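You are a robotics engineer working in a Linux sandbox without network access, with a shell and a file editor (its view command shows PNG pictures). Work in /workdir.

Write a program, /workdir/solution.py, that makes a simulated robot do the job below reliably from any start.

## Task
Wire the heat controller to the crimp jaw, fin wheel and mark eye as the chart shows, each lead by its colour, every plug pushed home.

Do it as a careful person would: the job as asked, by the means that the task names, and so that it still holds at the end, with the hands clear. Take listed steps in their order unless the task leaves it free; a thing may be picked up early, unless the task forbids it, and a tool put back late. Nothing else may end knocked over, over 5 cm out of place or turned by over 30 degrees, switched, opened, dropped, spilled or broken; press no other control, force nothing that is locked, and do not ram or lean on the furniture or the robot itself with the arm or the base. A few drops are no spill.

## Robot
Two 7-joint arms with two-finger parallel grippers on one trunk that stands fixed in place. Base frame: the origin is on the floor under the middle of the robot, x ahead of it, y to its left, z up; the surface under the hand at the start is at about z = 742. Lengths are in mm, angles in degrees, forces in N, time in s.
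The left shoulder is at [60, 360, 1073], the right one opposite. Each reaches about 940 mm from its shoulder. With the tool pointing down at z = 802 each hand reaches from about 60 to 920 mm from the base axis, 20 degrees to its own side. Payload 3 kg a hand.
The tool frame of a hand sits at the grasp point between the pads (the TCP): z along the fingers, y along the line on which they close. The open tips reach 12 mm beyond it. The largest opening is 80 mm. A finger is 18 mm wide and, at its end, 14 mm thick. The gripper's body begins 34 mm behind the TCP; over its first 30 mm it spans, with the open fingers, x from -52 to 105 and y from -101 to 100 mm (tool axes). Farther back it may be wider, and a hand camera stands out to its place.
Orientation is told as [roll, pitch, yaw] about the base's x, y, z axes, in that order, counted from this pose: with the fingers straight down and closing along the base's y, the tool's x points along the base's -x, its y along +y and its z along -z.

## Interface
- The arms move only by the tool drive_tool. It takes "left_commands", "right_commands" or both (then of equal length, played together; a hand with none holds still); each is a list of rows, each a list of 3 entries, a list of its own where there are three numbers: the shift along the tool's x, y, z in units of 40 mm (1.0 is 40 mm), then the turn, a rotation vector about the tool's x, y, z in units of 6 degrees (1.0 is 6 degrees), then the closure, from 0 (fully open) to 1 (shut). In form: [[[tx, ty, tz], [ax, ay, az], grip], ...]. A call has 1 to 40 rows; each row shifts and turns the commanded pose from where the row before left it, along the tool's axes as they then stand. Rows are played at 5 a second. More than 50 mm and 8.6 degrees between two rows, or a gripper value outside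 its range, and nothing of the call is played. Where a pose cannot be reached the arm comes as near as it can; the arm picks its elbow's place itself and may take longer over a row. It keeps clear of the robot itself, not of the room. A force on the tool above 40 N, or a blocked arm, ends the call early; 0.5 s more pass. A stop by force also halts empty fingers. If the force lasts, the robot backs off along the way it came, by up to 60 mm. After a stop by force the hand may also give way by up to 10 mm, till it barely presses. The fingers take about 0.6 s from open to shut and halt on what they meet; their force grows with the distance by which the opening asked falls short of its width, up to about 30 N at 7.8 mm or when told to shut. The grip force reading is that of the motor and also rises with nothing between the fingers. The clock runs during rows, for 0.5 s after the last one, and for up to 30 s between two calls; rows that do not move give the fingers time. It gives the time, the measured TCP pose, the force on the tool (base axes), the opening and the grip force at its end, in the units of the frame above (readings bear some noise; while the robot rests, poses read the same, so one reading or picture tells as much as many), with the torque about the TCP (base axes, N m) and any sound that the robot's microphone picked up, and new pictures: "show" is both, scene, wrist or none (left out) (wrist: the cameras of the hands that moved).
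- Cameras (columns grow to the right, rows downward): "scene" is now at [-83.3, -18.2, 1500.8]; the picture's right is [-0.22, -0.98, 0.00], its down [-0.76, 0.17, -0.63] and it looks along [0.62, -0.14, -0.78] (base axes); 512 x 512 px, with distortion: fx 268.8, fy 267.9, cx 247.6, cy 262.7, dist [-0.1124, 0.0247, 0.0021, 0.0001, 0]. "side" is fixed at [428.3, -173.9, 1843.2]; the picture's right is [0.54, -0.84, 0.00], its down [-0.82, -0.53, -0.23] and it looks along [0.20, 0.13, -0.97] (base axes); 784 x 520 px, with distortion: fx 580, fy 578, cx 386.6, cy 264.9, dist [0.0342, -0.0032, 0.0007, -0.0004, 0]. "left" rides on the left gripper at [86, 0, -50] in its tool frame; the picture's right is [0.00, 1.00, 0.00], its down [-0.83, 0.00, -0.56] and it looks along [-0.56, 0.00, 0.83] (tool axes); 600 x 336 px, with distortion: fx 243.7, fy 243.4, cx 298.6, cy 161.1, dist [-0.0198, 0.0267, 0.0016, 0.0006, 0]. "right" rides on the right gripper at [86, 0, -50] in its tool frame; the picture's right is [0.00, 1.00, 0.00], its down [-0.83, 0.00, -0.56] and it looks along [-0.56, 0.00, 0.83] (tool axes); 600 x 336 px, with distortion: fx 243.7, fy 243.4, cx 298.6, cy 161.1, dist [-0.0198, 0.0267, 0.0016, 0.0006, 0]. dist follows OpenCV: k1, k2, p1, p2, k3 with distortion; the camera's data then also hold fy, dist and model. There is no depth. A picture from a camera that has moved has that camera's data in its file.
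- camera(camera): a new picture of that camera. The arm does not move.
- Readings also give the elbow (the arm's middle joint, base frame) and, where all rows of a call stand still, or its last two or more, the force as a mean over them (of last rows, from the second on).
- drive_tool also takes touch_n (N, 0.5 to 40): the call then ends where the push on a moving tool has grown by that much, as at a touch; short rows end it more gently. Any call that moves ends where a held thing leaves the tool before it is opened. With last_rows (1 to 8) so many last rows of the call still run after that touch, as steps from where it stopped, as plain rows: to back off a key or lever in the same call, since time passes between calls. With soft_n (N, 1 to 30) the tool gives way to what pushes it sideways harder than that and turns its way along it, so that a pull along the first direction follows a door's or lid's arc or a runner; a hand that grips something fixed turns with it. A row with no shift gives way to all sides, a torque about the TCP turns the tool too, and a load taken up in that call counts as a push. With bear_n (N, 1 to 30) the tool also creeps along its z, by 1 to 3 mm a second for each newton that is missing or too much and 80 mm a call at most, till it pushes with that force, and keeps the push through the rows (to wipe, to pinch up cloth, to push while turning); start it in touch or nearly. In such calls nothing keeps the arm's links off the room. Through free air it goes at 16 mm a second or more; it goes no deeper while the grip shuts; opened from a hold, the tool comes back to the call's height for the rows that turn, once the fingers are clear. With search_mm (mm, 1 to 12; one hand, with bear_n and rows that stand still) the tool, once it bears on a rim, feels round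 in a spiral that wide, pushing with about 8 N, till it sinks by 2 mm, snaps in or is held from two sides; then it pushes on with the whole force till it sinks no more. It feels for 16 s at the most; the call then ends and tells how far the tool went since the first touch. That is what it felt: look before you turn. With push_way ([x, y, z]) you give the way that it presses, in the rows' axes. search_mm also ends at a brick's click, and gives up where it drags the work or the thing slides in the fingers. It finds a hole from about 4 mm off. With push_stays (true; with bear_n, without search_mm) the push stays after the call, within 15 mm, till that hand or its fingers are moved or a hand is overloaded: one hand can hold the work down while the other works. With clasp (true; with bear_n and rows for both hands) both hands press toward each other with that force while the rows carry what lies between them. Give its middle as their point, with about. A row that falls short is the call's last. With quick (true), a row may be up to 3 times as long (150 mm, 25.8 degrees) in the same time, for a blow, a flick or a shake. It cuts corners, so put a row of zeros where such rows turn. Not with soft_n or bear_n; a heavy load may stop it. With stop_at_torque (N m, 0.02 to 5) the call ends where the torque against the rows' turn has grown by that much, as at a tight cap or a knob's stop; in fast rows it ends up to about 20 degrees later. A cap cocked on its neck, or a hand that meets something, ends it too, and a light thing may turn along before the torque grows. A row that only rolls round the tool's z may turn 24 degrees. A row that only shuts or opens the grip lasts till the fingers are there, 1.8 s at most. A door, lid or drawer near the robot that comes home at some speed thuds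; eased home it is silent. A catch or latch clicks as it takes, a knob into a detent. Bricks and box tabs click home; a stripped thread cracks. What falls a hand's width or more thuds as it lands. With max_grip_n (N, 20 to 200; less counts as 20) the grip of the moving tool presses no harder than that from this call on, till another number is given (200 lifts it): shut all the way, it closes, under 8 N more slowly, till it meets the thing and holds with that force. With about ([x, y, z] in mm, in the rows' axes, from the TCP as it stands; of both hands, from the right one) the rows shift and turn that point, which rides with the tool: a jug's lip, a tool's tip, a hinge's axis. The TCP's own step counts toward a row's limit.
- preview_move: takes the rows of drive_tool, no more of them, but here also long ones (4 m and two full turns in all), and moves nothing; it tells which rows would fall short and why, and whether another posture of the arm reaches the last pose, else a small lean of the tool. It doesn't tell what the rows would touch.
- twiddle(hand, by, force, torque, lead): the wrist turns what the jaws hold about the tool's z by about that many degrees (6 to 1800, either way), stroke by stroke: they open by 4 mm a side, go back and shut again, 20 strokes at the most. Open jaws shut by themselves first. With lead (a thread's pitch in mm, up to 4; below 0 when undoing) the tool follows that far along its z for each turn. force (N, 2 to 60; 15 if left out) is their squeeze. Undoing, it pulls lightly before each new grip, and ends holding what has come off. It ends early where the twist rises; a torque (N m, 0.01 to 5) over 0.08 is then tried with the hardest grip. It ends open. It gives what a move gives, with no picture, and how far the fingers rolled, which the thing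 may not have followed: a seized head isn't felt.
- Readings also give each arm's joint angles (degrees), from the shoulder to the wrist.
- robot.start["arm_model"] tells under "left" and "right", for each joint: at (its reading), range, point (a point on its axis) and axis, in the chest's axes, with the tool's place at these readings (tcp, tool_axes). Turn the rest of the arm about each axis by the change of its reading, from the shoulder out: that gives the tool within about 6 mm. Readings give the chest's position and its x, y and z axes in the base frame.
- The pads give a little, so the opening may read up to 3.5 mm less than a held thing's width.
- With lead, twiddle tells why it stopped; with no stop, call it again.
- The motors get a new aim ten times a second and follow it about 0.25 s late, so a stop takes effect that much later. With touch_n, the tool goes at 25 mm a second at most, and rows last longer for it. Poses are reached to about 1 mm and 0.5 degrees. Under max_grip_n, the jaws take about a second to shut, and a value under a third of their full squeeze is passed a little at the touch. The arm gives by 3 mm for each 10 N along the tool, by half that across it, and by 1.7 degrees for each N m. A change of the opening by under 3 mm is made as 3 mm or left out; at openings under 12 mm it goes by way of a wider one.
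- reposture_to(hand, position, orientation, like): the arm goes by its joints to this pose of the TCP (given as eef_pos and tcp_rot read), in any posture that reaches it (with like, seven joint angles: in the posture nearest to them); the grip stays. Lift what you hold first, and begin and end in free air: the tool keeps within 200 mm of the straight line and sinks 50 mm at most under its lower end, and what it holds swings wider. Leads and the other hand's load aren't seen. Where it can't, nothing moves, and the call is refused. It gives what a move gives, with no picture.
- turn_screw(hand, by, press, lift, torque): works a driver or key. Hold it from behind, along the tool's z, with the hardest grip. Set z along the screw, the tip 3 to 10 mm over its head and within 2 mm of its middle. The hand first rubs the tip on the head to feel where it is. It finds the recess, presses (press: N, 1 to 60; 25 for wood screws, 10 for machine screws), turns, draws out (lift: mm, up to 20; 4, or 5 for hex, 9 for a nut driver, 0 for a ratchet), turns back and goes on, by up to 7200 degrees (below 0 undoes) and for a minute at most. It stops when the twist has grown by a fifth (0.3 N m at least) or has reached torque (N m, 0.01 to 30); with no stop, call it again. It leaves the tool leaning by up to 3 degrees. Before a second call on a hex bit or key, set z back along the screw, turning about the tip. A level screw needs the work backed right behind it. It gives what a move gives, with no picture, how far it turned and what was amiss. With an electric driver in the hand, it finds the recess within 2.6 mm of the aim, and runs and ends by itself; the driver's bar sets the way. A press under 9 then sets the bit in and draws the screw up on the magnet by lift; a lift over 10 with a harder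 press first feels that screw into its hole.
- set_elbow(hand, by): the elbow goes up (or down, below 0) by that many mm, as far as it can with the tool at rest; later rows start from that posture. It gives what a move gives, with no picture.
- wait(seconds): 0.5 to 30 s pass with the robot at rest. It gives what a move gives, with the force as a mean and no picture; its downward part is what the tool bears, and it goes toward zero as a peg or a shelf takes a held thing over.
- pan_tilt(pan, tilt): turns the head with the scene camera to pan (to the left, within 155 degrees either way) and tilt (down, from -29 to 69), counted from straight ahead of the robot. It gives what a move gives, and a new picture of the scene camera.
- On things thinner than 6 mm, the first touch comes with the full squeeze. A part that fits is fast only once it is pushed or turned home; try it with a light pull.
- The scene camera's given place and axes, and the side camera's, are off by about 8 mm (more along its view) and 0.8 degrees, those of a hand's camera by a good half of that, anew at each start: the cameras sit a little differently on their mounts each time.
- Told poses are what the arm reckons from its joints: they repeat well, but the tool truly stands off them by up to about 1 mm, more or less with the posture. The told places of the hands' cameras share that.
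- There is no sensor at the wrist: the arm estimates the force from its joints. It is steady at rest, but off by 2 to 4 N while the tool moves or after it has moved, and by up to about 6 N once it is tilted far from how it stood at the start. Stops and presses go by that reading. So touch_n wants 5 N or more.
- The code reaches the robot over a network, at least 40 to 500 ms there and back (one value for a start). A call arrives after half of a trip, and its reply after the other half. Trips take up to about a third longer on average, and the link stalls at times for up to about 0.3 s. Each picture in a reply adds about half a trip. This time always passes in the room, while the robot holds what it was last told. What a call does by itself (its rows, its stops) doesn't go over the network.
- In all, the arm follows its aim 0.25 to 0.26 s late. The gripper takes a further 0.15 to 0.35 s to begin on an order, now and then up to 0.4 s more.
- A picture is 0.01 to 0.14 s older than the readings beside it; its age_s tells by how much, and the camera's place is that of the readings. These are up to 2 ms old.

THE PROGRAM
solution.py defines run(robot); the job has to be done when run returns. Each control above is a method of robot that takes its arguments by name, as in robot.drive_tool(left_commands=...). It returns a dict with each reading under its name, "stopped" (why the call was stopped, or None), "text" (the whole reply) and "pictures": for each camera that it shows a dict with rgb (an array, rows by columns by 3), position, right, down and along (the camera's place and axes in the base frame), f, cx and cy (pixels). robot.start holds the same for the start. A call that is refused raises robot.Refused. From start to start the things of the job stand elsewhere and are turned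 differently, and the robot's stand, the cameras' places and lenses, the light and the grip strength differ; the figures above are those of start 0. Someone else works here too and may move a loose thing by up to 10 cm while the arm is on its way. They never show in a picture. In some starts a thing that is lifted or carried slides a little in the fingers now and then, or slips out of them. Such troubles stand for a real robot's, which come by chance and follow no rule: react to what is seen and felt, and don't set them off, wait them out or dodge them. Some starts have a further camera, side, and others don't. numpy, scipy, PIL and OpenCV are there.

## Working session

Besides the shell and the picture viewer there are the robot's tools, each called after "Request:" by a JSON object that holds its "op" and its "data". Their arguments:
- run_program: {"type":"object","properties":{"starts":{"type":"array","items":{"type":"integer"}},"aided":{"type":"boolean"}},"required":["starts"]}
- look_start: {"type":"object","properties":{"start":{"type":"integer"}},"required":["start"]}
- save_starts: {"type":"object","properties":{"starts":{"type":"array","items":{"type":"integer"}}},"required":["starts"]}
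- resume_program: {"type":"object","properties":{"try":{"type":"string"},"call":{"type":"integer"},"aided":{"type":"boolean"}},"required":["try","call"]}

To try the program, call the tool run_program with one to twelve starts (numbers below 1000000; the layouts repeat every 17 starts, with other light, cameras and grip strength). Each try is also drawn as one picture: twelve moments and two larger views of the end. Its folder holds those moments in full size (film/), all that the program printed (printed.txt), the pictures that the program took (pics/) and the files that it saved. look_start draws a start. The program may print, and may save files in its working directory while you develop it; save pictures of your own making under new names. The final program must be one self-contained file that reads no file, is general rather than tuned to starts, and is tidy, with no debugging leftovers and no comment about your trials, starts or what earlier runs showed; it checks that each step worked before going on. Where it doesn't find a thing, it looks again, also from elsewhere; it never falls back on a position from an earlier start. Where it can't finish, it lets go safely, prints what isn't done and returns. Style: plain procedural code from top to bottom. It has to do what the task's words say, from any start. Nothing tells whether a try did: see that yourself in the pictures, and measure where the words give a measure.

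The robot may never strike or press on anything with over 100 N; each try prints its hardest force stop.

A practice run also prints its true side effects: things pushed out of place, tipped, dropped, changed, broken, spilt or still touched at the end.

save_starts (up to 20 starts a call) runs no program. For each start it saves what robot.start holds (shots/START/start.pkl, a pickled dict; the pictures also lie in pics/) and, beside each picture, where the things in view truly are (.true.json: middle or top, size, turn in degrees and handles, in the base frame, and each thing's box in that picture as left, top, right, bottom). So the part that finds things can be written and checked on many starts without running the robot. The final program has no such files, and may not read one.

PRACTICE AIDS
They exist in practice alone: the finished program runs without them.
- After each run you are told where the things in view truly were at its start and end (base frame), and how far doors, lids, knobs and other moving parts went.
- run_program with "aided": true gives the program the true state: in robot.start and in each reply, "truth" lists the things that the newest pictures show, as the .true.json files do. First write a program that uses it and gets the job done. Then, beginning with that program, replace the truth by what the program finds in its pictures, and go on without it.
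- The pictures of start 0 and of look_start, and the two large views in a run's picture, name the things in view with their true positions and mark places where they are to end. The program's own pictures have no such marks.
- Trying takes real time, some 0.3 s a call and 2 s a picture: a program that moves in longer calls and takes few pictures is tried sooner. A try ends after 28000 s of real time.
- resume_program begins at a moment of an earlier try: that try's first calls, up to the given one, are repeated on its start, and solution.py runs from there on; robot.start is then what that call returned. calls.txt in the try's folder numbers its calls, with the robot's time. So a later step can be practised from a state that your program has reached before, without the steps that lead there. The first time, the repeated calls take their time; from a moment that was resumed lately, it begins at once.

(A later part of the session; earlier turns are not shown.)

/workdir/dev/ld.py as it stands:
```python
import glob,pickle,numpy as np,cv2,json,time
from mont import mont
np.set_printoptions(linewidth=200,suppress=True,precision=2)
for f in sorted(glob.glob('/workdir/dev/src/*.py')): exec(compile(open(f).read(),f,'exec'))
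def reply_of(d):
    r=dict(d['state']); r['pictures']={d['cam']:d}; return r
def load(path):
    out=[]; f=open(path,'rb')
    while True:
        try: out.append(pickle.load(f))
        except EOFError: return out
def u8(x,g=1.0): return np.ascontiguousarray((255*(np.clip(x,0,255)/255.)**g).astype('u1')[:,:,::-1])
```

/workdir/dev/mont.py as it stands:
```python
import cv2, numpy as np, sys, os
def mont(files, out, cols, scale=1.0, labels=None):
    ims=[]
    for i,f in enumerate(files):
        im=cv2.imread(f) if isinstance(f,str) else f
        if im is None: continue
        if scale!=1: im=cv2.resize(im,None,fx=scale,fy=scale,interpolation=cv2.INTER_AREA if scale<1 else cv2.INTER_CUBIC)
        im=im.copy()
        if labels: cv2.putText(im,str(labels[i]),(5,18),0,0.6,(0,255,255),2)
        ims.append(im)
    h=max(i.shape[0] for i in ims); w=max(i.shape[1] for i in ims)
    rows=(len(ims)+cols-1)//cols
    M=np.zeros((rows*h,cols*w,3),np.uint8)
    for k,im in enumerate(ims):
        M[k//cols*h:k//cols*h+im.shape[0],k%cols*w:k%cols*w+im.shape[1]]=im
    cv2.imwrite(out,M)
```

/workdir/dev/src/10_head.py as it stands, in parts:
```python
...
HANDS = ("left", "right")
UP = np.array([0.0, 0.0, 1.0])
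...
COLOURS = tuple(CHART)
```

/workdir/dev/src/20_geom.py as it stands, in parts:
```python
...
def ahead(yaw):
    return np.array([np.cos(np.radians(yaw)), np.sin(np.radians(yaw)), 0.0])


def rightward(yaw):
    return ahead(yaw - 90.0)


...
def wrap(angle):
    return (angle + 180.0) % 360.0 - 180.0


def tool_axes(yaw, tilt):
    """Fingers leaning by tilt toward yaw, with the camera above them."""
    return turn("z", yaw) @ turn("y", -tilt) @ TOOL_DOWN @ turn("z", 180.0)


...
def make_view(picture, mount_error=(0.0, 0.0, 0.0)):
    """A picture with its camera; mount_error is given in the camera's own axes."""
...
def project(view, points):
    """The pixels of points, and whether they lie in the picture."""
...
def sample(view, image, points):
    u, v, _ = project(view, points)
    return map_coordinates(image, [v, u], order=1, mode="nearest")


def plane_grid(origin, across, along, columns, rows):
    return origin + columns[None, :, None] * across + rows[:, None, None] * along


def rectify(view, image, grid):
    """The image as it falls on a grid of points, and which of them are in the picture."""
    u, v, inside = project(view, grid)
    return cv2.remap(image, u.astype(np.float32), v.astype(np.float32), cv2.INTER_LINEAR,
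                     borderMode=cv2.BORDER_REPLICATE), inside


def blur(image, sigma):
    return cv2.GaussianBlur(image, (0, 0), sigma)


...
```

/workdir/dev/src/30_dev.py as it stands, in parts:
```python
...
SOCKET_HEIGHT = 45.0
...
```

View /workdir/dev/m1.png

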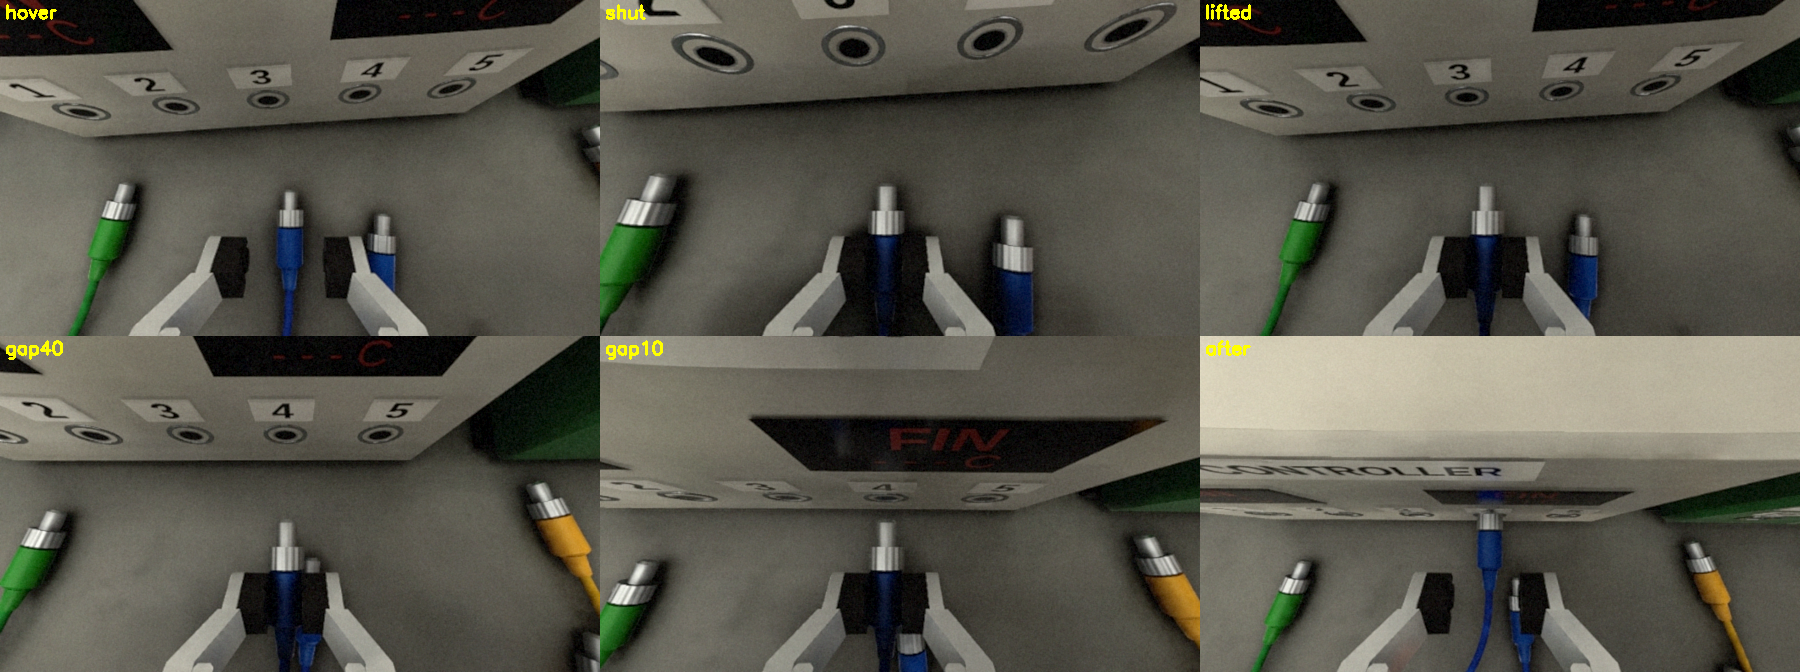

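```bash
cd /workdir/dev; cat > src/35_leads.py <<'E'


# ---------------------------------------------------------------- the leads in a picture

PLUG_RADIUS = 7.0
PLUG_TIP = 28.0
SEATED_DEPTH = 18.0
USUAL_HUES = {"green": 129.0, "red": 1.0, "yellow": 44.0, "blue": -134.0, "orange": 19.0}

# Zones of a plug, along and across it from its middle: (rear, front, inner, outer, radius, weight).
# The lead's colour is expected where the weight is above 0, and not where it is below.
PLUG_ZONES = ((-15.0, 6.5, 0.0, 6.5, 7.0, 1.0), (-27.0, -17.0, 0.0, 2.6, 3.5, 0.4), (-38.0, -28.0, 0.0, 1.5, 2.2, 0.2),
              (7.5, 19.0, 0.0, 5.5, 6.5, -0.9), (-15.0, 6.5, 7.5, 11.0, 0.0, -0.4), (-27.0, -17.5, 5.5, 9.0, 0.0, -0.3))


def hue_and_strength(rgb, white):
    """Each pixel's hue, and from 0 to 1 how surely it is coloured."""
    red, green, blue = np.moveaxis(rgb * (white.mean() / white), -1, 0)
    a, b = red - (green + blue) / 2, (green - blue) * 0.866
    chroma = np.hypot(a, b)
    saturation = chroma / (np.maximum(np.maximum(red, green), blue) + 4.0)
    strength = np.clip((saturation - 0.33) / 0.24, 0, 1) * np.clip((chroma - 6.0) / 10.0, 0, 1)
    return np.degrees(np.arctan2(b, a)).astype(np.float32), strength.astype(np.float32)


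def learn_colours(views, controller):
    """The bare bench's colour and the leads' hues, as one camera shows them."""
    grid = plane_grid(controller["place"] - SOCKET_HEIGHT * UP, rightward(controller["yaw"]), ahead(controller["yaw"]),
                      np.arange(-400.0, 480.0, 1.5), np.arange(-280.0, -15.0, 1.5))
    strips = [rectify(view, blur(view["rgb"], 0.6), grid) for view in views]
    pixels = np.concatenate([strip[inside] for strip, inside in strips])
    white = np.median(pixels, axis=0)
    hue, strength = hue_and_strength(pixels, white)
    chosen = (strength > 0.95) & (pixels.max(axis=1) > white.mean())
    hue, usual = hue[chosen], np.array([USUAL_HUES[colour] for colour in COLOURS])
    hues = usual.copy()
    for _ in range(6):
        offsets = wrap(hue[:, None] - hues)
        member = (np.abs(offsets) == np.abs(offsets).min(axis=1, keepdims=True)) & (np.abs(offsets) < 12.0)
        hues += ((member * offsets).sum(axis=0) + 60.0 * (usual - hues)) / (member.sum(axis=0) + 60.0)
    return white, dict(zip(COLOURS, hues))


def lead_masks(view, white, hues, slack=0.0):
    """For each colour, how surely each pixel shows that lead."""
    hue, strength = hue_and_strength(blur(view["rgb"], 0.6), white)
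    masks = {}
    for colour, own in hues.items():
        others = wrap(np.array([value for value in hues.values() if value != own]) - own) / 2
        above, below = min(others[others > 0].min(initial=25.0), 25.0), max(others[others < 0].max(initial=-25.0), -25.0)
        offset = wrap(hue - own)
        masks[colour] = strength * np.clip(0.5 + (np.minimum(above - offset, offset - below) + slack) / 4.0, 0, 1)
    return masks


def plug_pattern(spacing):
    """Points of the plug's zones, as (along, across, toward the camera), with their weights."""
    points, weights = [], []
    for rear, front, inner, outer, radius, weight in PLUG_ZONES:
        across = np.linspace(inner, outer, int((outer - inner) / spacing) + 2)
        along, across = np.meshgrid(np.linspace(rear, front, int((front - rear) / spacing) + 2),
                                    np.union1d(across, -across))
        rise = np.sqrt(np.maximum(radius ** 2 - across ** 2, 0.0))
        points.append(np.stack([along, across, rise], axis=-1).reshape(-1, 3))
        weights.append(np.full(along.size, weight / along.size))
    return np.concatenate(points), np.concatenate(weights)


def plug_likeness(view, mask, places, yaws, pattern):
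    """How well a level plug at each of these places and yaws explains the mask; 1.6 at best."""
    axis = np.stack([np.cos(np.radians(yaws)), np.sin(np.radians(yaws)), np.zeros(len(yaws))], axis=1)
    side = np.cross(view["place"] - places, axis)
    side /= np.linalg.norm(side, axis=1, keepdims=True)
    frames = np.stack([axis, side, np.cross(axis, side)], axis=1)
    return sample(view, mask, places[:, None] + pattern[0] @ frames) @ pattern[1]


def fit_plug(view, mask, guess):
    """The plug that fits the mask best within some millimetres of a place."""
    span = np.arange(-6.0, 6.1, 2.0)
    x, y, yaws = (values.ravel() for values in np.meshgrid(span, span, np.arange(-180.0, 180.0, 15.0)))
    places = guess + np.stack([x, y, np.zeros(len(x))], axis=1)
    best = np.argmax(plug_likeness(view, mask, places, yaws, plug_pattern(4.0)))
    pattern, start = plug_pattern(1.5), np.append(places[best, :2], yaws[best])
    fit = minimize(lambda v: -plug_likeness(view, mask, np.array([[v[0], v[1], guess[2]]]), v[2:], pattern)[0], start,
                   method="Nelder-Mead", options={"initial_simplex": start + np.vstack([np.zeros(3), np.diag([1.5, 1.5, 7])]),
                                                  "xatol": 0.1, "fatol": 0.002})
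    return {"place": np.append(fit.x[:2], guess[2]), "yaw": wrap(fit.x[2]), "score": -fit.fun}


def find_plugs(view, masks, grid, free):
    """The plugs that lie on the free cells of a level grid, and the cells that each lead covers."""
    step = np.linalg.norm(grid[0, 1] - grid[0, 0])
    plugs, covered = [], {}
    for colour, mask in masks.items():
        level, inside = rectify(view, mask, grid)
        level *= inside & free
        covered[colour] = grid[level > 0.5]
        thick = blur(level, 4.0 / step)
        for _ in range(8):
            row, column = np.unravel_index(np.argmax(thick), thick.shape)
            if thick[row, column] < 0.62:
                break
            cv2.circle(thick, (int(column), int(row)), int(17.0 / step), 0.0, -1)
            plug = dict(fit_plug(view, mask, grid[row, column]), colour=colour)
            whole = project(view, plug["place"] + np.outer([-30.0, 20.0], ahead(plug["yaw"])))[2].all()
            if whole and plug["score"] > 0.9 and all(np.linalg.norm(plug["place"] - other["place"]) > 11.0 for other in plugs):
                plugs.append(plug)
    return plugs, covered
E
cat > t4.py <<'E'
from ld import *
D=pickle.load(open('dev006.pkl','rb')); tiles=[]
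for s in (10,12,16,17,30):
    L=load(f'../runs/006_start{s}/log.pk'); c=D[s]['controller']
    mount={d['cam']:d['mount'] for d in L if d['tag']=='near'}
    col={h:learn_colours([make_view(d,mount[h]) for d in L if d['cam']==h and d['tag']!='over'],c) for h in HANDS}
    print(s,{h:np.array(list(col[h][1].values())).round() for h in HANDS})
    grid=plane_grid(c['place']-38*UP,rightward(c['yaw']),ahead(c['yaw']),np.arange(-560.,640,1.5),np.arange(0,-380.,-1.5))
    for d in [d for d in L if d['tag']=='over'][::1][1:5]:
        v=make_view(d,mount[d['cam']]); t=time.time()
        M=lead_masks(v,*col[d['cam']]); P,cov=find_plugs(v,M,grid,True); t=time.time()-t
        tr=[x for x in d['truth'] if 'plug' in x['name']]; o=''; used=set()
        for p in P:
            k=np.argmin([np.linalg.norm(np.array(x['centre'])-p['place']) for x in tr]); x=tr[k]; e=p['place']-x['centre']; used.add(k)
            o+=f" {p['colour'][0]}{'' if x['name'][0]==p['colour'][0] else '!!'}[{p['score']:.2f} {e@ahead(p['yaw']):.0f},{e@rightward(p['yaw']):.0f},{wrap(p['yaw']-x['yaw']-90):.0f}]"
        print('  ',d['cam'][0],round(t,1),o,'missed',[x['name'][0] for k,x in enumerate(tr) if k not in used])
E
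python t4.py
```

```text
10 {'left': array([ 125.,    0.,   43., -134.,   16.]), 'right': array([ 131.,    4.,   47., -132.,   21.])}
   r 0.5  y[1.27 -1,2,1] y[1.23 -2,0,4] y[0.96 29,-11,154] y[0.93 32,-11,156] y[0.92 -60,32,-23] b[1.49 4,7,-1] b[1.47 2,6,-1] b[0.99 24,-0,-151] b[1.02 24,-2,-151] o[1.32 -1,6,-2] o[1.23 -1,4,-1] o[0.94 32,3,-161] o[0.92 32,2,-159] o[0.94 56,3,-170] o[0.92 67,2,-174] missed ['g', 'g', 'r', 'r']
   l 0.3  g[1.45 -2,0,0] g[1.45 -1,1,-1] g[0.90 22,-5,158] r[1.38 -0,1,1] r[1.33 1,1,-1] r[0.90 29,-8,160] r[0.91 27,4,-160] r[0.94 58,-1,-179] r[0.94 -37,-28,34] b[1.46 -0,1,1] b[1.43 0,0,-0] b[1.03 27,-6,155] b[1.00 27,-5,158] missed ['y', 'y', 'o', 'o']
   r 0.6  g[1.44 -2,6,-1] g[1.41 -3,4,0] g[0.98 29,0,-162] g[1.03 28,-2,-162] r[1.46 6,3,-0] r[0.91 10,-5,151] y[1.46 -3,5,-1] y[1.34 -4,1,0] y[1.01 27,-13,149] b[1.43 2,4,-1] b[1.41 1,3,-1] b[0.97 24,1,-158] b[0.96 27,2,-160] o[1.31 -2,1,1] o[1.29 -2,2,0] o[0.91 35,7,-159] o[0.92 34,6,-160] o[0.94 58,4,-171] missed ['r']
   l 0.5  g[1.42 -2,1,1] g[1.44 -1,1,-1] g[0.91 25,3,-162] r[1.43 0,2,-0] r[1.38 0,2,-1] r[0.92 48,-5,173] b[1.40 -0,0,1] b[1.39 0,0,0] b[0.94 27,5,-160] b[0.96 27,-6,160] o[1.41 -2,1,-1] o[1.38 -2,-0,1] o[0.95 23,-8,148] o[0.91 24,-8,152] missed ['y', 'y']
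12 {'left': array([ 125.,    1.,   43., -133.,   16.]), 'right': array([ 125.,    9.,   43., -134.,   16.])}
   r 0.5  y[1.28 0,-2,-1] y[1.26 -1,-2,-1] y[0.93 28,9,-158] y[0.91 32,-6,159] y[0.95 85,14,-170] b[1.46 3,-5,0] b[1.00 21,10,-153] o[1.41 -1,-5,5] o[1.39 -1,-4,1] o[0.93 25,10,-152] missed ['g', 'g', 'r', 'r', 'b']
   l 0.6  g[1.40 1,2,4] g[1.01 23,-6,157] g[1.29 0,3,-2] g[0.96 -0,24,153] g[1.07 46,7,-161] g[0.98 8,18,172] r[1.28 -2,4,-3] r[1.29 -1,1,1] r[0.91 31,7,-155] r[0.95 35,7,-161] r[0.98 57,-4,177] r[0.98 -39,28,-31] b[1.44 1,0,1] b[1.38 0,-1,2] b[0.99 26,-6,155] b[0.95 26,-6,157] b[0.90 24,5,-155] o[1.06 35,-9,156] o!![0.96 -69,13,77] missed ['y', 'y', 'o']
   r 0.6  g[1.31 -2,-2,-2] g[1.44 -2,-2,-1] g[0.99 30,-3,159] g!![1.05 -105,14,146] g!![0.97 -97,-13,175] g[1.07 43,5,-174] g!![1.00 -67,65,144] g!![0.94 -97,12,-169] r[1.43 -2,-6,1] r[0.93 19,13,-147] y[1.37 -3,-3,2] y[1.29 -1,-3,1] y[0.94 32,-6,156] y[0.93 32,-5,157] y[0.90 46,-8,158] b[1.40 2,-3,-1] b[1.39 1,-2,-1] b[0.99 23,8,-157] b[0.96 26,7,-161] o[1.30 -1,-2,3] o[1.28 -2,0,-3] o[0.94 60,-5,171] o[0.91 38,10,-159] o[0.91 59,-7,169] o[0.91 84,17,-163] missed ['r']
   l 0.6  g[1.01 16,15,-131] g[1.34 -1,2,2] g[0.98 4,21,158] g[1.04 46,9,-161] g[1.25 -1,2,-0] r[1.39 -3,5,1] r[1.32 -2,3,1] r[0.92 28,4,-150] r[0.92 33,5,-158] r[0.93 50,-9,172] y[1.38 2,1,2] y[1.01 24,-8,151] y[0.94 -138,-122,36] b[1.35 -0,-1,1] b[1.34 -1,-0,0] b[0.94 29,-6,159] b[0.92 27,-6,160] o[1.19 1,-2,7] o[1.25 2,0,2] o[0.98 34,-9,157] o[0.95 36,-10,158] o[0.91 62,-11,167] missed ['y']
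16 {'left': array([ 131.,    2.,   42., -132.,   17.]), 'right': array([ 131.,    1.,   42., -132.,   17.])}
   r 0.5  y[1.36 2,0,-0] y[1.38 1,1,1] y[0.90 24,4,-159] y[1.09 39,197,-121] y[1.00 103,174,-146] y!![1.09 -163,-100,36] y[0.90 51,8,-166] b[1.40 2,1,-1] b[1.00 0,-2,45] b[0.98 -52,26,-16] b[1.01 45,-7,164] b[1.06 12,3,-119] o[1.43 2,3,-2] o[1.40 2,2,-1] o[0.96 25,2,-156] o[0.90 24,-7,159] o[1.16 20,211,-98] o[1.10 -71,-189,76] missed ['g', 'g', 'r', 'r']
   l 0.3  g[1.47 -1,1,-0] g[1.46 -2,1,-2] g[0.98 27,-6,159] r[1.36 -1,1,-0] r[1.40 0,1,-0] r[0.94 26,-7,157] b[1.20 1,1,2] b[1.27 0,2,-2] b[1.12 42,-10,157] b[1.17 65,11,-165] b[0.95 11,-16,116] missed ['y', 'y', 'o', 'o']
   r 0.5  g[1.44 1,1,0] g[1.42 1,2,-0] g[0.96 26,2,-160] g[1.00 28,1,-163] r[1.45 1,2,1] r[1.02 29,2,-159] y[1.43 1,0,1] y[1.38 0,-0,1] y[0.96 24,-6,153] b[1.31 2,-1,1] b[1.32 1,0,-2] b[1.05 44,-5,166] b[1.07 67,15,-162] o[1.39 1,1,-0] o[1.41 1,1,1] o[0.91 86,9,-170] missed ['r']
   l 0.5  g[1.45 -0,2,-0] g[1.44 -2,2,-0] g[0.95 28,-6,163] r[1.41 1,3,-1] r[1.38 -1,3,-1] r[0.99 27,2,-159] r[0.96 32,3,-161] y[1.46 -3,2,-0] y[0.97 25,-9,150] b[1.24 1,1,2] b[1.31 1,1,-2] b[1.05 43,-8,162] b[1.05 64,18,-159] b[0.97 17,6,-148] o[1.42 -2,2,-1] o[1.42 -2,1,-0] o[0.94 26,-10,151] missed ['y']
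17 {'left': array([ 124.,   -2.,   41., -132.,   14.]), 'right': array([ 127.,    0.,   41., -131.,   15.])}
   r 0.5  g!![1.01 -54,18,-149] g!![1.00 -35,-18,-158] g!![0.93 -16,47,148] g!![0.92 -42,-3,155] g!![1.16 24,46,71] y[1.18 -2,1,-0] y[1.22 -3,1,-0] y[0.92 37,10,-157] y!![0.90 5,-27,-142] y[0.93 59,-10,166] b[1.50 -3,5,0] b[1.47 -2,4,-0] b[0.97 30,2,-154] b[0.94 28,3,-153] o[1.37 -2,2,2] o[1.28 -3,2,0] o[0.93 34,7,-158] o[0.92 31,5,-155] missed ['g', 'g', 'r', 'r']
   l 0.4  g[1.44 -4,-3,1] g[1.41 -4,-2,0] g[0.98 29,7,-162] g[0.94 28,8,-161] r[1.09 15,-16,124] r[1.30 -4,1,1] r[0.95 -7,11,3] r[1.23 -3,-3,0] b[1.50 -3,-4,-0] b[1.49 -3,-3,-0] b[1.03 31,-3,155] b[0.98 30,-4,155] o[1.42 -3,-2,-1] o[1.00 30,-4,153] missed ['y', 'y', 'o']
   r 0.5  g[1.43 -5,5,2] g[1.47 -3,5,-0] g[1.02 32,1,-156] g[0.95 29,1,-158] g!![1.08 -11,36,132] g!![0.93 -28,46,165] y[1.20 -3,-3,4] y[1.31 -3,-1,1] y[0.91 32,-9,155] y[0.97 35,-9,155] y!![0.91 -17,-30,-141] b[1.40 -3,3,-1] b[1.41 -3,2,0] b[0.96 29,3,-160] o[1.26 -3,-1,4] o[1.31 -2,2,1] o[0.95 30,-9,157] missed ['r', 'r']
   l 0.6  g[1.47 -4,-1,1] g[1.43 -4,-1,1] g[0.95 28,6,-161] g[0.98 31,6,-160] g!![0.99 -54,-2,123] g!![1.11 23,46,66] r[1.13 11,-14,121] r[1.41 -4,1,-1] r[1.23 -3,-2,-1] r[0.94 56,2,-155] y[1.41 -2,-6,1] y[1.20 -3,-7,-2] y[0.95 31,-3,151] y!![0.90 -35,7,-178] b[1.43 -3,-3,-0] b[1.42 -3,-2,2] b[0.96 31,-3,159] b[0.91 31,-4,160] o[1.32 -3,-4,-1] o[1.36 -2,-3,0] o[0.93 31,-5,152] o[0.93 31,-5,157] missed []
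30 {'left': array([ 130.,    0.,   44., -133.,   18.]), 'right': array([ 127.,   -1.,   42., -133.,   14.])}
   r 0.5  g!![0.99 -29,-98,-136] y[1.26 -2,-2,1] y[1.32 -2,-3,1] y[0.92 33,-6,160] y[0.94 33,11,-161] y[0.92 85,9,-173] b[1.48 -4,-1,0] b[1.45 -4,-2,-0] b[0.98 29,9,-155] b[0.97 27,9,-152] o[1.19 -2,0,-2] o[1.30 -3,-3,3] o[1.04 4,13,-87] o[0.93 32,9,-157] o!![0.93 20,40,143] missed ['g', 'g', 'r', 'r']
   l 0.4  g[1.45 -3,-6,0] g[1.43 -5,-3,-1] g[0.90 -2,-30,-171] r[1.33 -2,-4,0] r[1.32 -3,-3,1] r[0.96 35,-4,161] r[0.93 26,10,-158] r[0.95 64,3,-179] b[1.47 -5,-9,1] b[1.43 -6,-7,1] b[0.97 36,-2,157] b[0.98 34,-1,155] missed ['y', 'y', 'o', 'o']
   r 0.4  g[1.46 -3,-3,1] g[1.02 28,9,-155] y[1.35 -1,-3,-0] y[1.27 -2,-3,2] y[0.92 33,-5,160] y[0.91 30,-4,158] y[0.93 56,7,-174] b[1.47 -4,-0,-0] b[1.43 -3,-1,-0] b[0.97 28,8,-154] b[0.96 27,8,-156] o[1.21 -3,0,-4] o[1.23 -3,-3,3] o[0.98 10,15,-117] o[0.91 11,-13,122] o[0.93 33,10,-157] o[0.92 30,16,-146] o!![0.90 15,41,142] missed ['g', 'r', 'r']
   l 0.6  g[1.41 -4,-3,-0] g[1.41 -4,-0,-1] g!![0.93 -79,25,156] g!![1.03 4,89,92] r[1.36 -2,-2,-2] r[1.36 -4,-0,-1] r[0.96 32,8,-158] r[0.99 30,9,-158] y[1.42 -3,-8,0] y[0.90 34,-2,152] b[1.40 -5,-4,1] b[1.39 -5,-2,0] b[0.95 32,-3,159] b[0.91 31,9,-161] o[1.27 -6,-7,4] o[1.35 -6,-5,-3] o[0.92 35,-5,154] o[1.03 36,-2,157] o[0.94 36,15,-158] missed ['y']
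```

```bash
cd /workdir/dev; cat > v6.py <<'E'
from ld import *
D=pickle.load(open('dev006.pkl','rb')); tiles=[]
for s,k in ((12,3),(17,3)):
    L=load(f'../runs/006_start{s}/log.pk'); c=D[s]['controller']
    mount={d['cam']:d['mount'] for d in L if d['tag']=='near'}
    col={h:learn_colours([make_view(d,mount[h]) for d in L if d['cam']==h and d['tag']!='over'],c) for h in HANDS}
    d=[d for d in L if d['tag']=='over'][k]; v=make_view(d,mount[d['cam']])
    M=lead_masks(v,*col[d['cam']])
    C={'green':(0,255,0),'red':(255,0,0),'yellow':(255,255,0),'blue':(0,80,255),'orange':(255,140,200)}
    m=sum(M[k][...,None]*np.array(C[k]) for k in C)
    tiles+= [u8(v['rgb'])[30:230,100:450],u8(m)[30:230,100:450]]
mont(tiles,'m1.png',2,scale=2.6)
E
python v6.py
```

```text
(no output)
```

View /workdir/dev/m1.png

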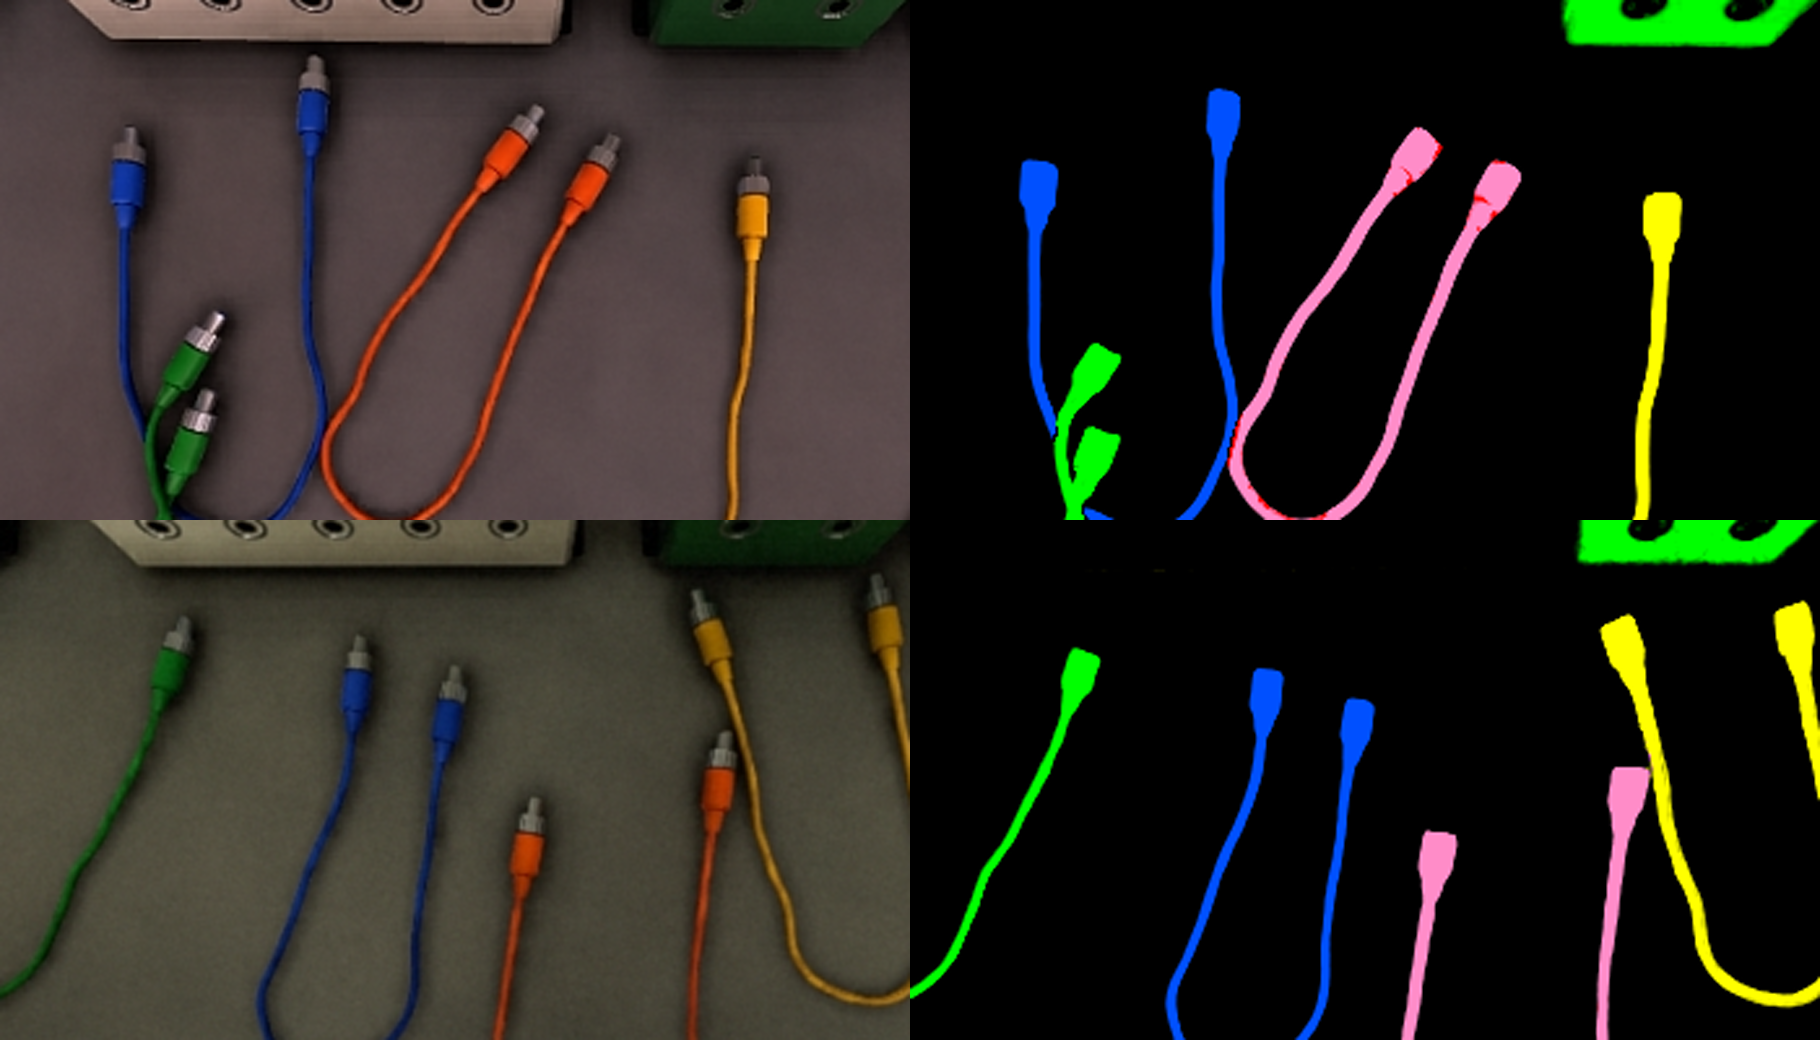

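```bash
cd /workdir/dev; python - <<'E'
s=open('src/35_leads.py').read()
a=s.index('def hue_and_strength'); b=s.index('def plug_pattern')
s=s[:a]+'''def colour_measures(rgb, white):
    """Each pixel's hue and chroma, and from 0 to 1 how surely it is coloured."""
    red, green, blue = np.moveaxis(rgb * (white.mean() / white).astype(np.float32), -1, 0)
    a, b = red - (green + blue) / 2, (green - blue) * 0.866
    chroma = np.hypot(a, b)
    saturation = chroma / (np.maximum(np.maximum(red, green), blue) + 4.0)
    return np.degrees(np.arctan2(b, a)), chroma, ramp(saturation, 0.3, 0.5) * ramp(chroma, 6.0, 16.0)


def learn_colours(views, controller):
    """The bare bench's colour as one camera shows it, and how far that camera shifts the warm hues."""
    grid = plane_grid(controller["place"] - SOCKET_HEIGHT * UP, rightward(controller["yaw"]), ahead(controller["yaw"]),
                      np.arange(-400.0, 480.0, 1.5), np.arange(-280.0, -15.0, 1.5))
    strips = [rectify(view, blur(view["rgb"], 0.6), grid) for view in views]
    pixels = np.concatenate([strip[inside] for strip, inside in strips])
    white = np.median(pixels, axis=0)
    hue, chroma, _ = colour_measures(pixels, white)
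    hue, shifts = hue[chroma > white.mean()], np.arange(-7.0, 7.1, 0.5)
    support = sum(np.sqrt(np.exp(-((hue[:, None] - shifts - HUES[colour][1]) / 4.0) ** 2).sum(axis=0) + 10.0)
                  for colour in ("red", "orange", "yellow"))
    return white, float(shifts[np.argmax(support - 0.01 * np.abs(shifts))])


def lead_masks(view, white, shift, slack=0.0):
    """For each colour, the share of each pixel that such a lead covers."""
    hue, chroma, coloured = colour_measures(blur(view["rgb"], 0.5), white)
    masks = {}
    for colour, (low, _, high) in HUES.items():
        own = coloured * ramp(np.minimum(hue - shift - low, high - hue + shift) + slack, -2.0, 2.0)
        peak = cv2.dilate(chroma * own, np.ones((5, 5)))
        masks[colour] = own * ramp(chroma / (peak + 1.0), 0.25, 0.65)
    return masks


'''+s[b:]
s=s.replace('''USUAL_HUES = {"green": 129.0, "red": 1.0, "yellow": 44.0, "blue": -134.0, "orange": 19.0}
''','''
# The lowest, usual and highest hue of each lead.
HUES = {"green": (100.0, 128.0, 160.0), "red": (-22.0, 0.5, 8.5), "yellow": (30.0, 42.5, 65.0),
        "blue": (-160.0, -133.0, -108.0), "orange": (8.5, 16.5, 30.0)}
''')
open('src/35_leads.py','w').write(s)
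s=open('src/20_geom.py').read()
s=s.replace('''def tool_axes(''','''def ramp(value, low, high):
    return np.clip((value - low) / (high - low), 0.0, 1.0)


def tool_axes(''')
open('src/20_geom.py','w').write(s)
E
sed -i 's/np.array(list(col\[h\]\[1\].values())).round()/col[h][1]/; s/np.arange(0,-380.,-1.5)/np.arange(-12,-380.,-1.5)/' t4.py; python t4.py | cut -c1-330
```

```text
10 {'left': -1.0, 'right': 4.0}
   r 0.3  y[1.43 -2,3,0] y[1.43 -3,2,-0] y[0.93 25,-8,159] b[1.45 3,6,-0] b[1.44 2,5,-0] b[0.98 23,-2,-151] b[0.94 23,-1,-155] o[1.43 -2,5,-0] o[1.43 -2,4,-1] o[0.90 24,-7,160] missed ['g', 'g', 'r', 'r']
   l 0.3  g[1.46 -2,1,0] g[1.46 -1,1,-1] r[1.45 -0,1,0] r[1.44 0,1,-1] b[1.46 -0,1,0] b[1.44 0,1,-0] b[1.02 26,-6,157] missed ['y', 'y', 'o', 'o']
   r 0.4  g[1.42 -1,5,-1] g[1.43 -3,4,-1] g[0.94 29,0,-163] g[1.01 28,-2,-162] r[1.45 6,3,-1] y[1.46 -4,5,0] y[1.45 -4,1,0] y[0.98 26,-12,150] b[1.45 2,3,-0] b[1.45 0,3,-0] b[0.91 25,1,-161] b[0.94 23,1,-159] o[1.45 -3,2,-1] o[1.45 -2,2,-0] missed ['r']
   l 0.4  g[1.45 -2,0,0] g[1.45 -1,1,-0] r[1.45 0,1,-0] r[1.46 0,1,-1] b[1.43 -1,1,-0] b[1.44 -0,0,-0] b[0.94 25,-5,160] o[1.46 -1,1,-0] o[1.46 -2,1,1] o[0.92 21,-7,149] missed ['y', 'y']
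12 {'left': 0.0, 'right': 0.5}
   r 0.2  y[1.45 -1,-3,-0] y[1.44 -2,-2,-0] b[1.47 3,-6,-1] b[1.00 21,9,-154] o[1.46 -2,-4,0] o[1.46 -1,-4,0] o[0.90 24,9,-156] missed ['g', 'g', 'r', 'r', 'b']
   l 0.3  g[1.43 1,3,3] g[1.20 -0,3,-1] g[0.96 23,-6,158] g[0.98 -3,26,153] g[0.94 46,3,-165] r[1.44 -3,2,0] r[1.43 -1,1,1] b[1.45 1,1,-0] b[1.44 0,0,1] b[0.96 25,-5,156] b[0.94 24,-4,158] o[1.00 24,-6,156] missed ['y', 'y', 'o']
   r 0.4  g[1.45 -2,-3,-1] g[1.36 -2,-3,-2] g[0.91 29,-2,160] g[1.02 44,6,-173] r[1.47 -2,-6,-0] y[1.44 -2,-3,0] y[1.41 -4,-2,-0] y[0.96 29,-3,158] b[1.46 1,-4,0] b[1.44 0,-3,-0] b[0.95 22,7,-158] b[0.92 23,6,-161] o[1.45 -2,-1,-0] o[1.43 -2,-1,-0] missed ['r']
   l 0.4  g[1.44 -1,2,2] g[1.33 -1,2,-1] g[0.93 26,-6,161] g[0.94 44,3,-168] r[1.44 -3,4,0] r[1.44 -2,2,1] y[1.44 1,3,0] y[0.99 23,-7,153] b[1.42 -1,-0,0] b[1.43 -1,-0,-0] b[0.91 26,-4,161] o[1.41 1,1,0] o[1.40 1,1,1] o[0.96 26,-5,160] o[0.92 26,-5,160] missed ['y']
16 {'left': 1.0, 'right': 0.0}
   r 0.3  y[1.44 1,0,-0] y[1.44 1,0,0] b[1.40 2,-0,0] b[1.24 2,-1,-0] b[0.95 44,-5,165] o[1.45 1,2,0] o[1.44 2,1,-0] o[0.94 25,2,-158] missed ['g', 'g', 'r', 'r']
   l 0.2  g[1.45 -1,1,-1] g[1.45 -2,1,-1] g[0.96 26,-5,160] r[1.44 -1,1,-0] r[1.45 0,1,-0] r[0.90 25,-5,160] b[1.40 1,3,1] b[1.36 -0,2,-1] b[0.98 26,-6,162] b[1.04 42,-9,160] missed ['y', 'y', 'o', 'o']
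   r 0.4  g[1.41 1,1,0] g[1.40 0,2,-1] g[0.96 24,2,-160] g[0.99 27,1,-163] r[1.39 0,2,0] r[1.04 27,1,-160] y[1.45 1,1,-0] y[1.45 0,1,0] y[0.95 23,-6,155] b[1.43 1,-1,0] b[1.40 2,-1,1] b[1.02 44,-4,166] b[0.90 -55,19,-13] o[1.44 1,1,-1] o[1.45 0,1,0] missed ['r']
   l 0.3  g[1.44 -0,2,-0] g[1.45 -2,2,-1] r[1.44 1,2,-0] r[1.42 -1,2,-0] r[0.95 25,2,-160] y[1.45 -3,2,-0] y[0.93 24,-9,151] b[1.42 1,2,1] b[1.43 0,1,-0] b[0.91 -53,19,-14] b[1.02 42,-7,164] b[0.94 21,18,165] o[1.46 -2,3,-0] o[1.46 -2,2,-0] o[0.91 23,-8,153] missed ['y']
17 {'left': -2.0, 'right': -1.0}
   r 0.3  y[1.40 -3,0,-1] y[1.41 -4,0,-0] y[0.91 28,4,-160] b[1.40 -3,4,-0] b[1.42 -3,3,-1] b[0.93 29,2,-156] o[1.44 -2,2,0] o[1.43 -3,1,-1] missed ['g', 'g', 'r', 'r']
   l 0.3  g[1.42 -4,-2,0] g[1.42 -4,-2,1] g[0.92 27,6,-162] r[1.39 -4,-0,1] r[1.40 -3,-2,-0] r[1.03 12,-13,122] b[1.44 -3,-3,-1] b[1.41 -3,-3,0] b[1.02 30,-2,157] b[0.95 29,-3,156] o[1.42 -3,-3,1] o[0.97 29,-3,154] missed ['y', 'y', 'o']
   r 0.3  g[1.34 -4,5,1] g[1.42 -3,4,0] g[1.00 31,0,-156] y[1.42 -4,-0,-0] y[1.42 -4,-0,0] y[0.91 28,-5,157] b[1.42 -3,3,-1] b[1.43 -3,2,-0] b[0.90 28,2,-161] o[1.41 -3,1,-1] o[1.42 -2,1,0] missed ['r', 'r']
   l 0.4  g[1.44 -4,-1,0] g[1.44 -4,-1,-0] g[0.92 29,6,-160] g[0.91 28,5,-162] r[1.38 -4,-0,2] r[1.33 -3,-2,0] r[1.05 11,-13,121] y[1.24 -3,-6,-0] y[1.43 -2,-5,0] y[0.93 27,-1,154] b[1.43 -3,-2,-1] b[1.43 -3,-2,1] b[0.92 28,-2,159] o[1.41 -3,-3,-1] o[1.44 -2,-3,1] o[0.92 30,-3,155] missed []
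30 {'left': 0.5, 'right': -1.0}
   r 0.2  y[1.41 -2,-3,1] y[1.42 -2,-3,1] b[1.41 -4,-2,-0] b[1.43 -3,-3,1] b[0.94 28,8,-155] b[0.93 26,8,-154] o[1.39 -3,-3,0] o[1.42 -4,-2,0] missed ['g', 'g', 'r', 'r']
   l 0.2  g[1.43 -4,-6,-0] g[1.42 -5,-3,-0] r[1.43 -2,-4,1] r[1.41 -4,-3,1] b[1.44 -5,-8,1] b[1.43 -6,-6,1] b[0.95 33,0,156] b[0.93 34,-1,158] missed ['y', 'y', 'o', 'o']
   r 0.3  g[1.41 -3,-4,1] g[1.01 28,9,-156] y[1.42 -2,-3,1] y[1.42 -2,-3,1] b[1.43 -4,-2,-0] b[1.43 -3,-2,1] b[0.92 29,7,-157] o[1.39 -3,-3,0] o[1.40 -3,-2,-0] missed ['g', 'r', 'r']
   l 0.3  g[1.43 -4,-1,-1] g[1.43 -4,-3,0] r[1.42 -2,-4,0] r[1.41 -4,-2,1] r[0.95 28,8,-160] r[0.92 31,7,-159] y[1.43 -2,-7,1] b[1.42 -5,-3,-0] b[1.42 -6,-2,-0] b[0.90 30,-2,160] o[1.40 -6,-4,-0] o[1.37 -6,-5,-2] o[0.98 36,-1,159] o[0.92 35,-3,157] missed ['y']
```

```bash
cd /workdir/dev; grep -E "^(step|back|open|touch|shut)" ../runs/003_start0/printed.txt | cut -c1-220; python - <<'E'
import pickle
L=pickle.load(open('../runs/003_start0/log.pkl','rb'))
d=[d for d in L if d['tag']=='in'][0]; print(d['state'].keys()); print(d['state']['text'])
E
```

```text
touch 15.2 [660.4, -149.8, 756.4] [0.1, 45.1, 172.0] F [1.3, -0.8, 1.9] T [0.34, 0.11, 0.15] 31.9 0.0 stopped in row 7 (right hand): the force on the tool changed by as much as was asked; the commanded pose now lies on t
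shut 20.9 [660.2, -149.8, 758.5] [0.1, 45.1, 172.0] F [1.8, -0.9, 1.4] T [0.32, 0.1, 0.15] 13.4 30.5 None ["right joints allow a turn about the tool's z of: [200.0, -240.0]"]
step 30.5 [691.9, -193.5, 795.5] [0.2, 45.2, 176.3] F [2.0, -0.7, 1.5] T [0.37, -0.11, 0.2] 13.4 30.2 None ["right joints allow a turn about the tool's z of: [210.0, -230.0]"]
step 31.9 [693.5, -193.3, 795.8] [0.2, 45.2, 176.3] F [0.7, -0.4, 1.6] T [0.33, -0.21, 0.15] 13.4 30.0 None ["right joints allow a turn about the tool's z of: [210.0, -230.0]"]
step 33.3 [695.5, -193.0, 795.6] [0.2, 45.2, 176.3] F [0.6, -1.3, 1.3] T [0.44, -0.22, 0.2] 13.4 30.0 None ["right joints allow a turn about the tool's z of: [210.0, -230.0]"]
step 34.6 [697.5, -193.3, 795.5] [0.2, 45.2, 176.3] F [-0.6, -1.5, 1.9] T [0.53, -0.25, 0.18] 13.4 30.0 None ["right joints allow a turn about the tool's z of: [210.0, -230.0]"]
step 36.0 [699.4, -193.7, 795.6] [0.2, 45.2, 176.3] F [0.4, -0.8, 1.7] T [0.51, -0.2, 0.15] 13.4 30.5 None ["right joints allow a turn about the tool's z of: [210.0, -230.0]"]
step 37.4 [701.0, -193.8, 796.1] [0.1, 45.3, 176.4] F [0.8, 0.4, 2.7] T [0.51, -0.05, 0.22] 13.4 30.2 None ["right joints allow a turn about the tool's z of: [210.0, -230.0]"]
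step 38.7 [702.2, -193.8, 796.2] [0.1, 45.2, 176.3] F [-1.1, 0.1, 3.0] T [0.53, 0.05, 0.25] 13.4 30.3 None ["right joints allow a turn about the tool's z of: [210.0, -230.0]"]
step 40.1 [703.2, -193.9, 796.1] [0.1, 45.1, 176.3] F [-3.6, -0.8, 2.4] T [0.59, 0.01, 0.28] 13.4 29.9 None ["right joints allow a turn about the tool's z of: [210.0, -230.0]"]
step 41.4 [705.5, -194.0, 796.0] [0.2, 45.1, 176.3] F [-4.1, -0.4, 1.7] T [0.35, -0.03, 0.07] 13.4 30.3 None ["right joints allow a turn about the tool's z of: [220.0, -230.0]"]
step 42.8 [705.9, -194.1, 796.0] [0.2, 45.0, 176.4] F [-7.4, 0.5, 2.4] T [0.35, -0.08, 0.14] 13.4 29.8 None ["right joints allow a turn about the tool's z of: [220.0, -230.0]"]
step 44.2 [706.4, -194.2, 796.2] [0.2, 45.0, 176.3] F [-9.9, -1.0, 4.0] T [0.32, 0.05, 0.1] 13.4 30.0 None ["right joints allow a turn about the tool's z of: [220.0, -230.0]"]
step 45.5 [707.5, -194.0, 796.3] [0.2, 44.8, 176.3] F [-14.2, -1.2, 5.4] T [0.3, 0.07, 0.12] 13.4 30.1 None ["right joints allow a turn about the tool's z of: [220.0, -230.0]"]
step 46.9 [709.2, -194.2, 796.1] [0.1, 44.8, 176.3] F [-13.3, -1.5, 5.5] T [0.35, 0.06, 0.17] 13.4 29.3 None ["right joints allow a turn about the tool's z of: [220.0, -230.0]"]
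step 48.3 [711.5, -194.4, 796.3] [0.1, 44.8, 176.3] F [-13.2, -2.5, 5.5] T [0.43, 0.11, 0.2] 13.4 30.1 None ["right joints allow a turn about the tool's z of: [220.0, -230.0]", 'heard: snap']
back 50.4 [711.6, -194.4, 796.2] [0.1, 44.9, 176.2] F [-11.5, -2.8, 5.3] T [0.43, 0.1, 0.2] 13.4 29.9 None ["right joints allow a turn about the tool's z of: [220.0, -230.0]"]
back 51.8 [711.6, -194.4, 796.2] [0.1, 45.0, 176.3] F [-8.1, -1.0, 4.5] T [0.44, 0.1, 0.21] 13.4 30.1 None ["right joints allow a turn about the tool's z of: [220.0, -230.0]"]
back 53.2 [711.6, -194.4, 796.1] [0.1, 45.0, 176.3] F [-5.6, -0.9, 4.1] T [0.47, 0.09, 0.24] 13.4 30.0 None ["right joints allow a turn about the tool's z of: [220.0, -230.0]"]
back 54.5 [711.5, -194.4, 796.1] [0.1, 45.1, 176.3] F [-3.3, -0.8, 3.6] T [0.49, 0.08, 0.25] 13.4 29.9 None ["right joints allow a turn about the tool's z of: [220.0, -230.0]"]
back 55.9 [711.5, -194.5, 796.1] [0.1, 45.2, 176.3] F [-0.9, -0.6, 3.1] T [0.47, 0.09, 0.27] 13.4 29.9 None ["right joints allow a turn about the tool's z of: [220.0, -230.0]"]
open 57.1 [712.3, -194.8, 795.8] [0.1, 45.2, 176.3] F [2.2, -1.1, 2.9] T [0.39, 0.15, 0.16] 27.5 0.0 None ["right joints allow a turn about the tool's z of: [220.0, -230.0]"]
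dict_keys(['stopped', 'text', 'time_s', 'left_eef_pos', 'left_tcp_rot', 'left_contact_force', 'left_mean force', 'left_wrist_torque', 'left_opening', 'left_grasp_force', 'left_joint angles', 'left_elbow', 'right_eef_pos', 'right_tcp_rot', 'right_contact_force', 'right_mean force', 'right_wrist_torque', 'right_opening', 'right_grasp_force', 'right_joint angles', 'right_elbow', "right joints allow a turn about the tool's z of", 'chest position', 'chest axes', 'head pan, tilt', 'heard', 'truth'])
time_s: 48.3
left_eef_pos: [448.9, 399.8, 1050.3]
left_tcp_rot: [0.0, 0.0, 0.0]
left_contact_force: [0.7, 0.7, 0.3]
left_mean force: [0.61, 0.78, 0.23]
left_wrist_torque: [-0.19, 0.06, 0.07]
left_opening: 80.1
left_grasp_force: 0.0
left_joint angles: [6.7, -26.6, -12.0, 148.4, -6.3, 58.0, -0.7]
left_elbow: [-7.0, 385.2, 1392.1]
right_eef_pos: [711.5, -194.4, 796.3]
right_tcp_rot: [0.1, 44.8, 176.3]
right_contact_force: [-13.2, -2.5, 5.5]
right_mean force: [-13.2, -2.53, 5.54]
right_wrist_torque: [0.43, 0.11, 0.2]
right_opening: 13.4
right_grasp_force: 30.1
right_joint angles: [11.6, 41.5, 0.2, 103.1, -126.7, 13.9, -41.4]
right_elbow: [325.9, -305.1, 1254.9]
right joints allow a turn about the tool's z of: [220.0, -230.0]
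chest position: [-0.3, 0.2, 1073.1]
chest axes: [[1.0, 0.0, 0.0004], [0.0, 1.0, 0.0], [-0.0004, 0.0, 1.0]]
head pan, tilt: [-12.8, 50.9]
heard: snap
```

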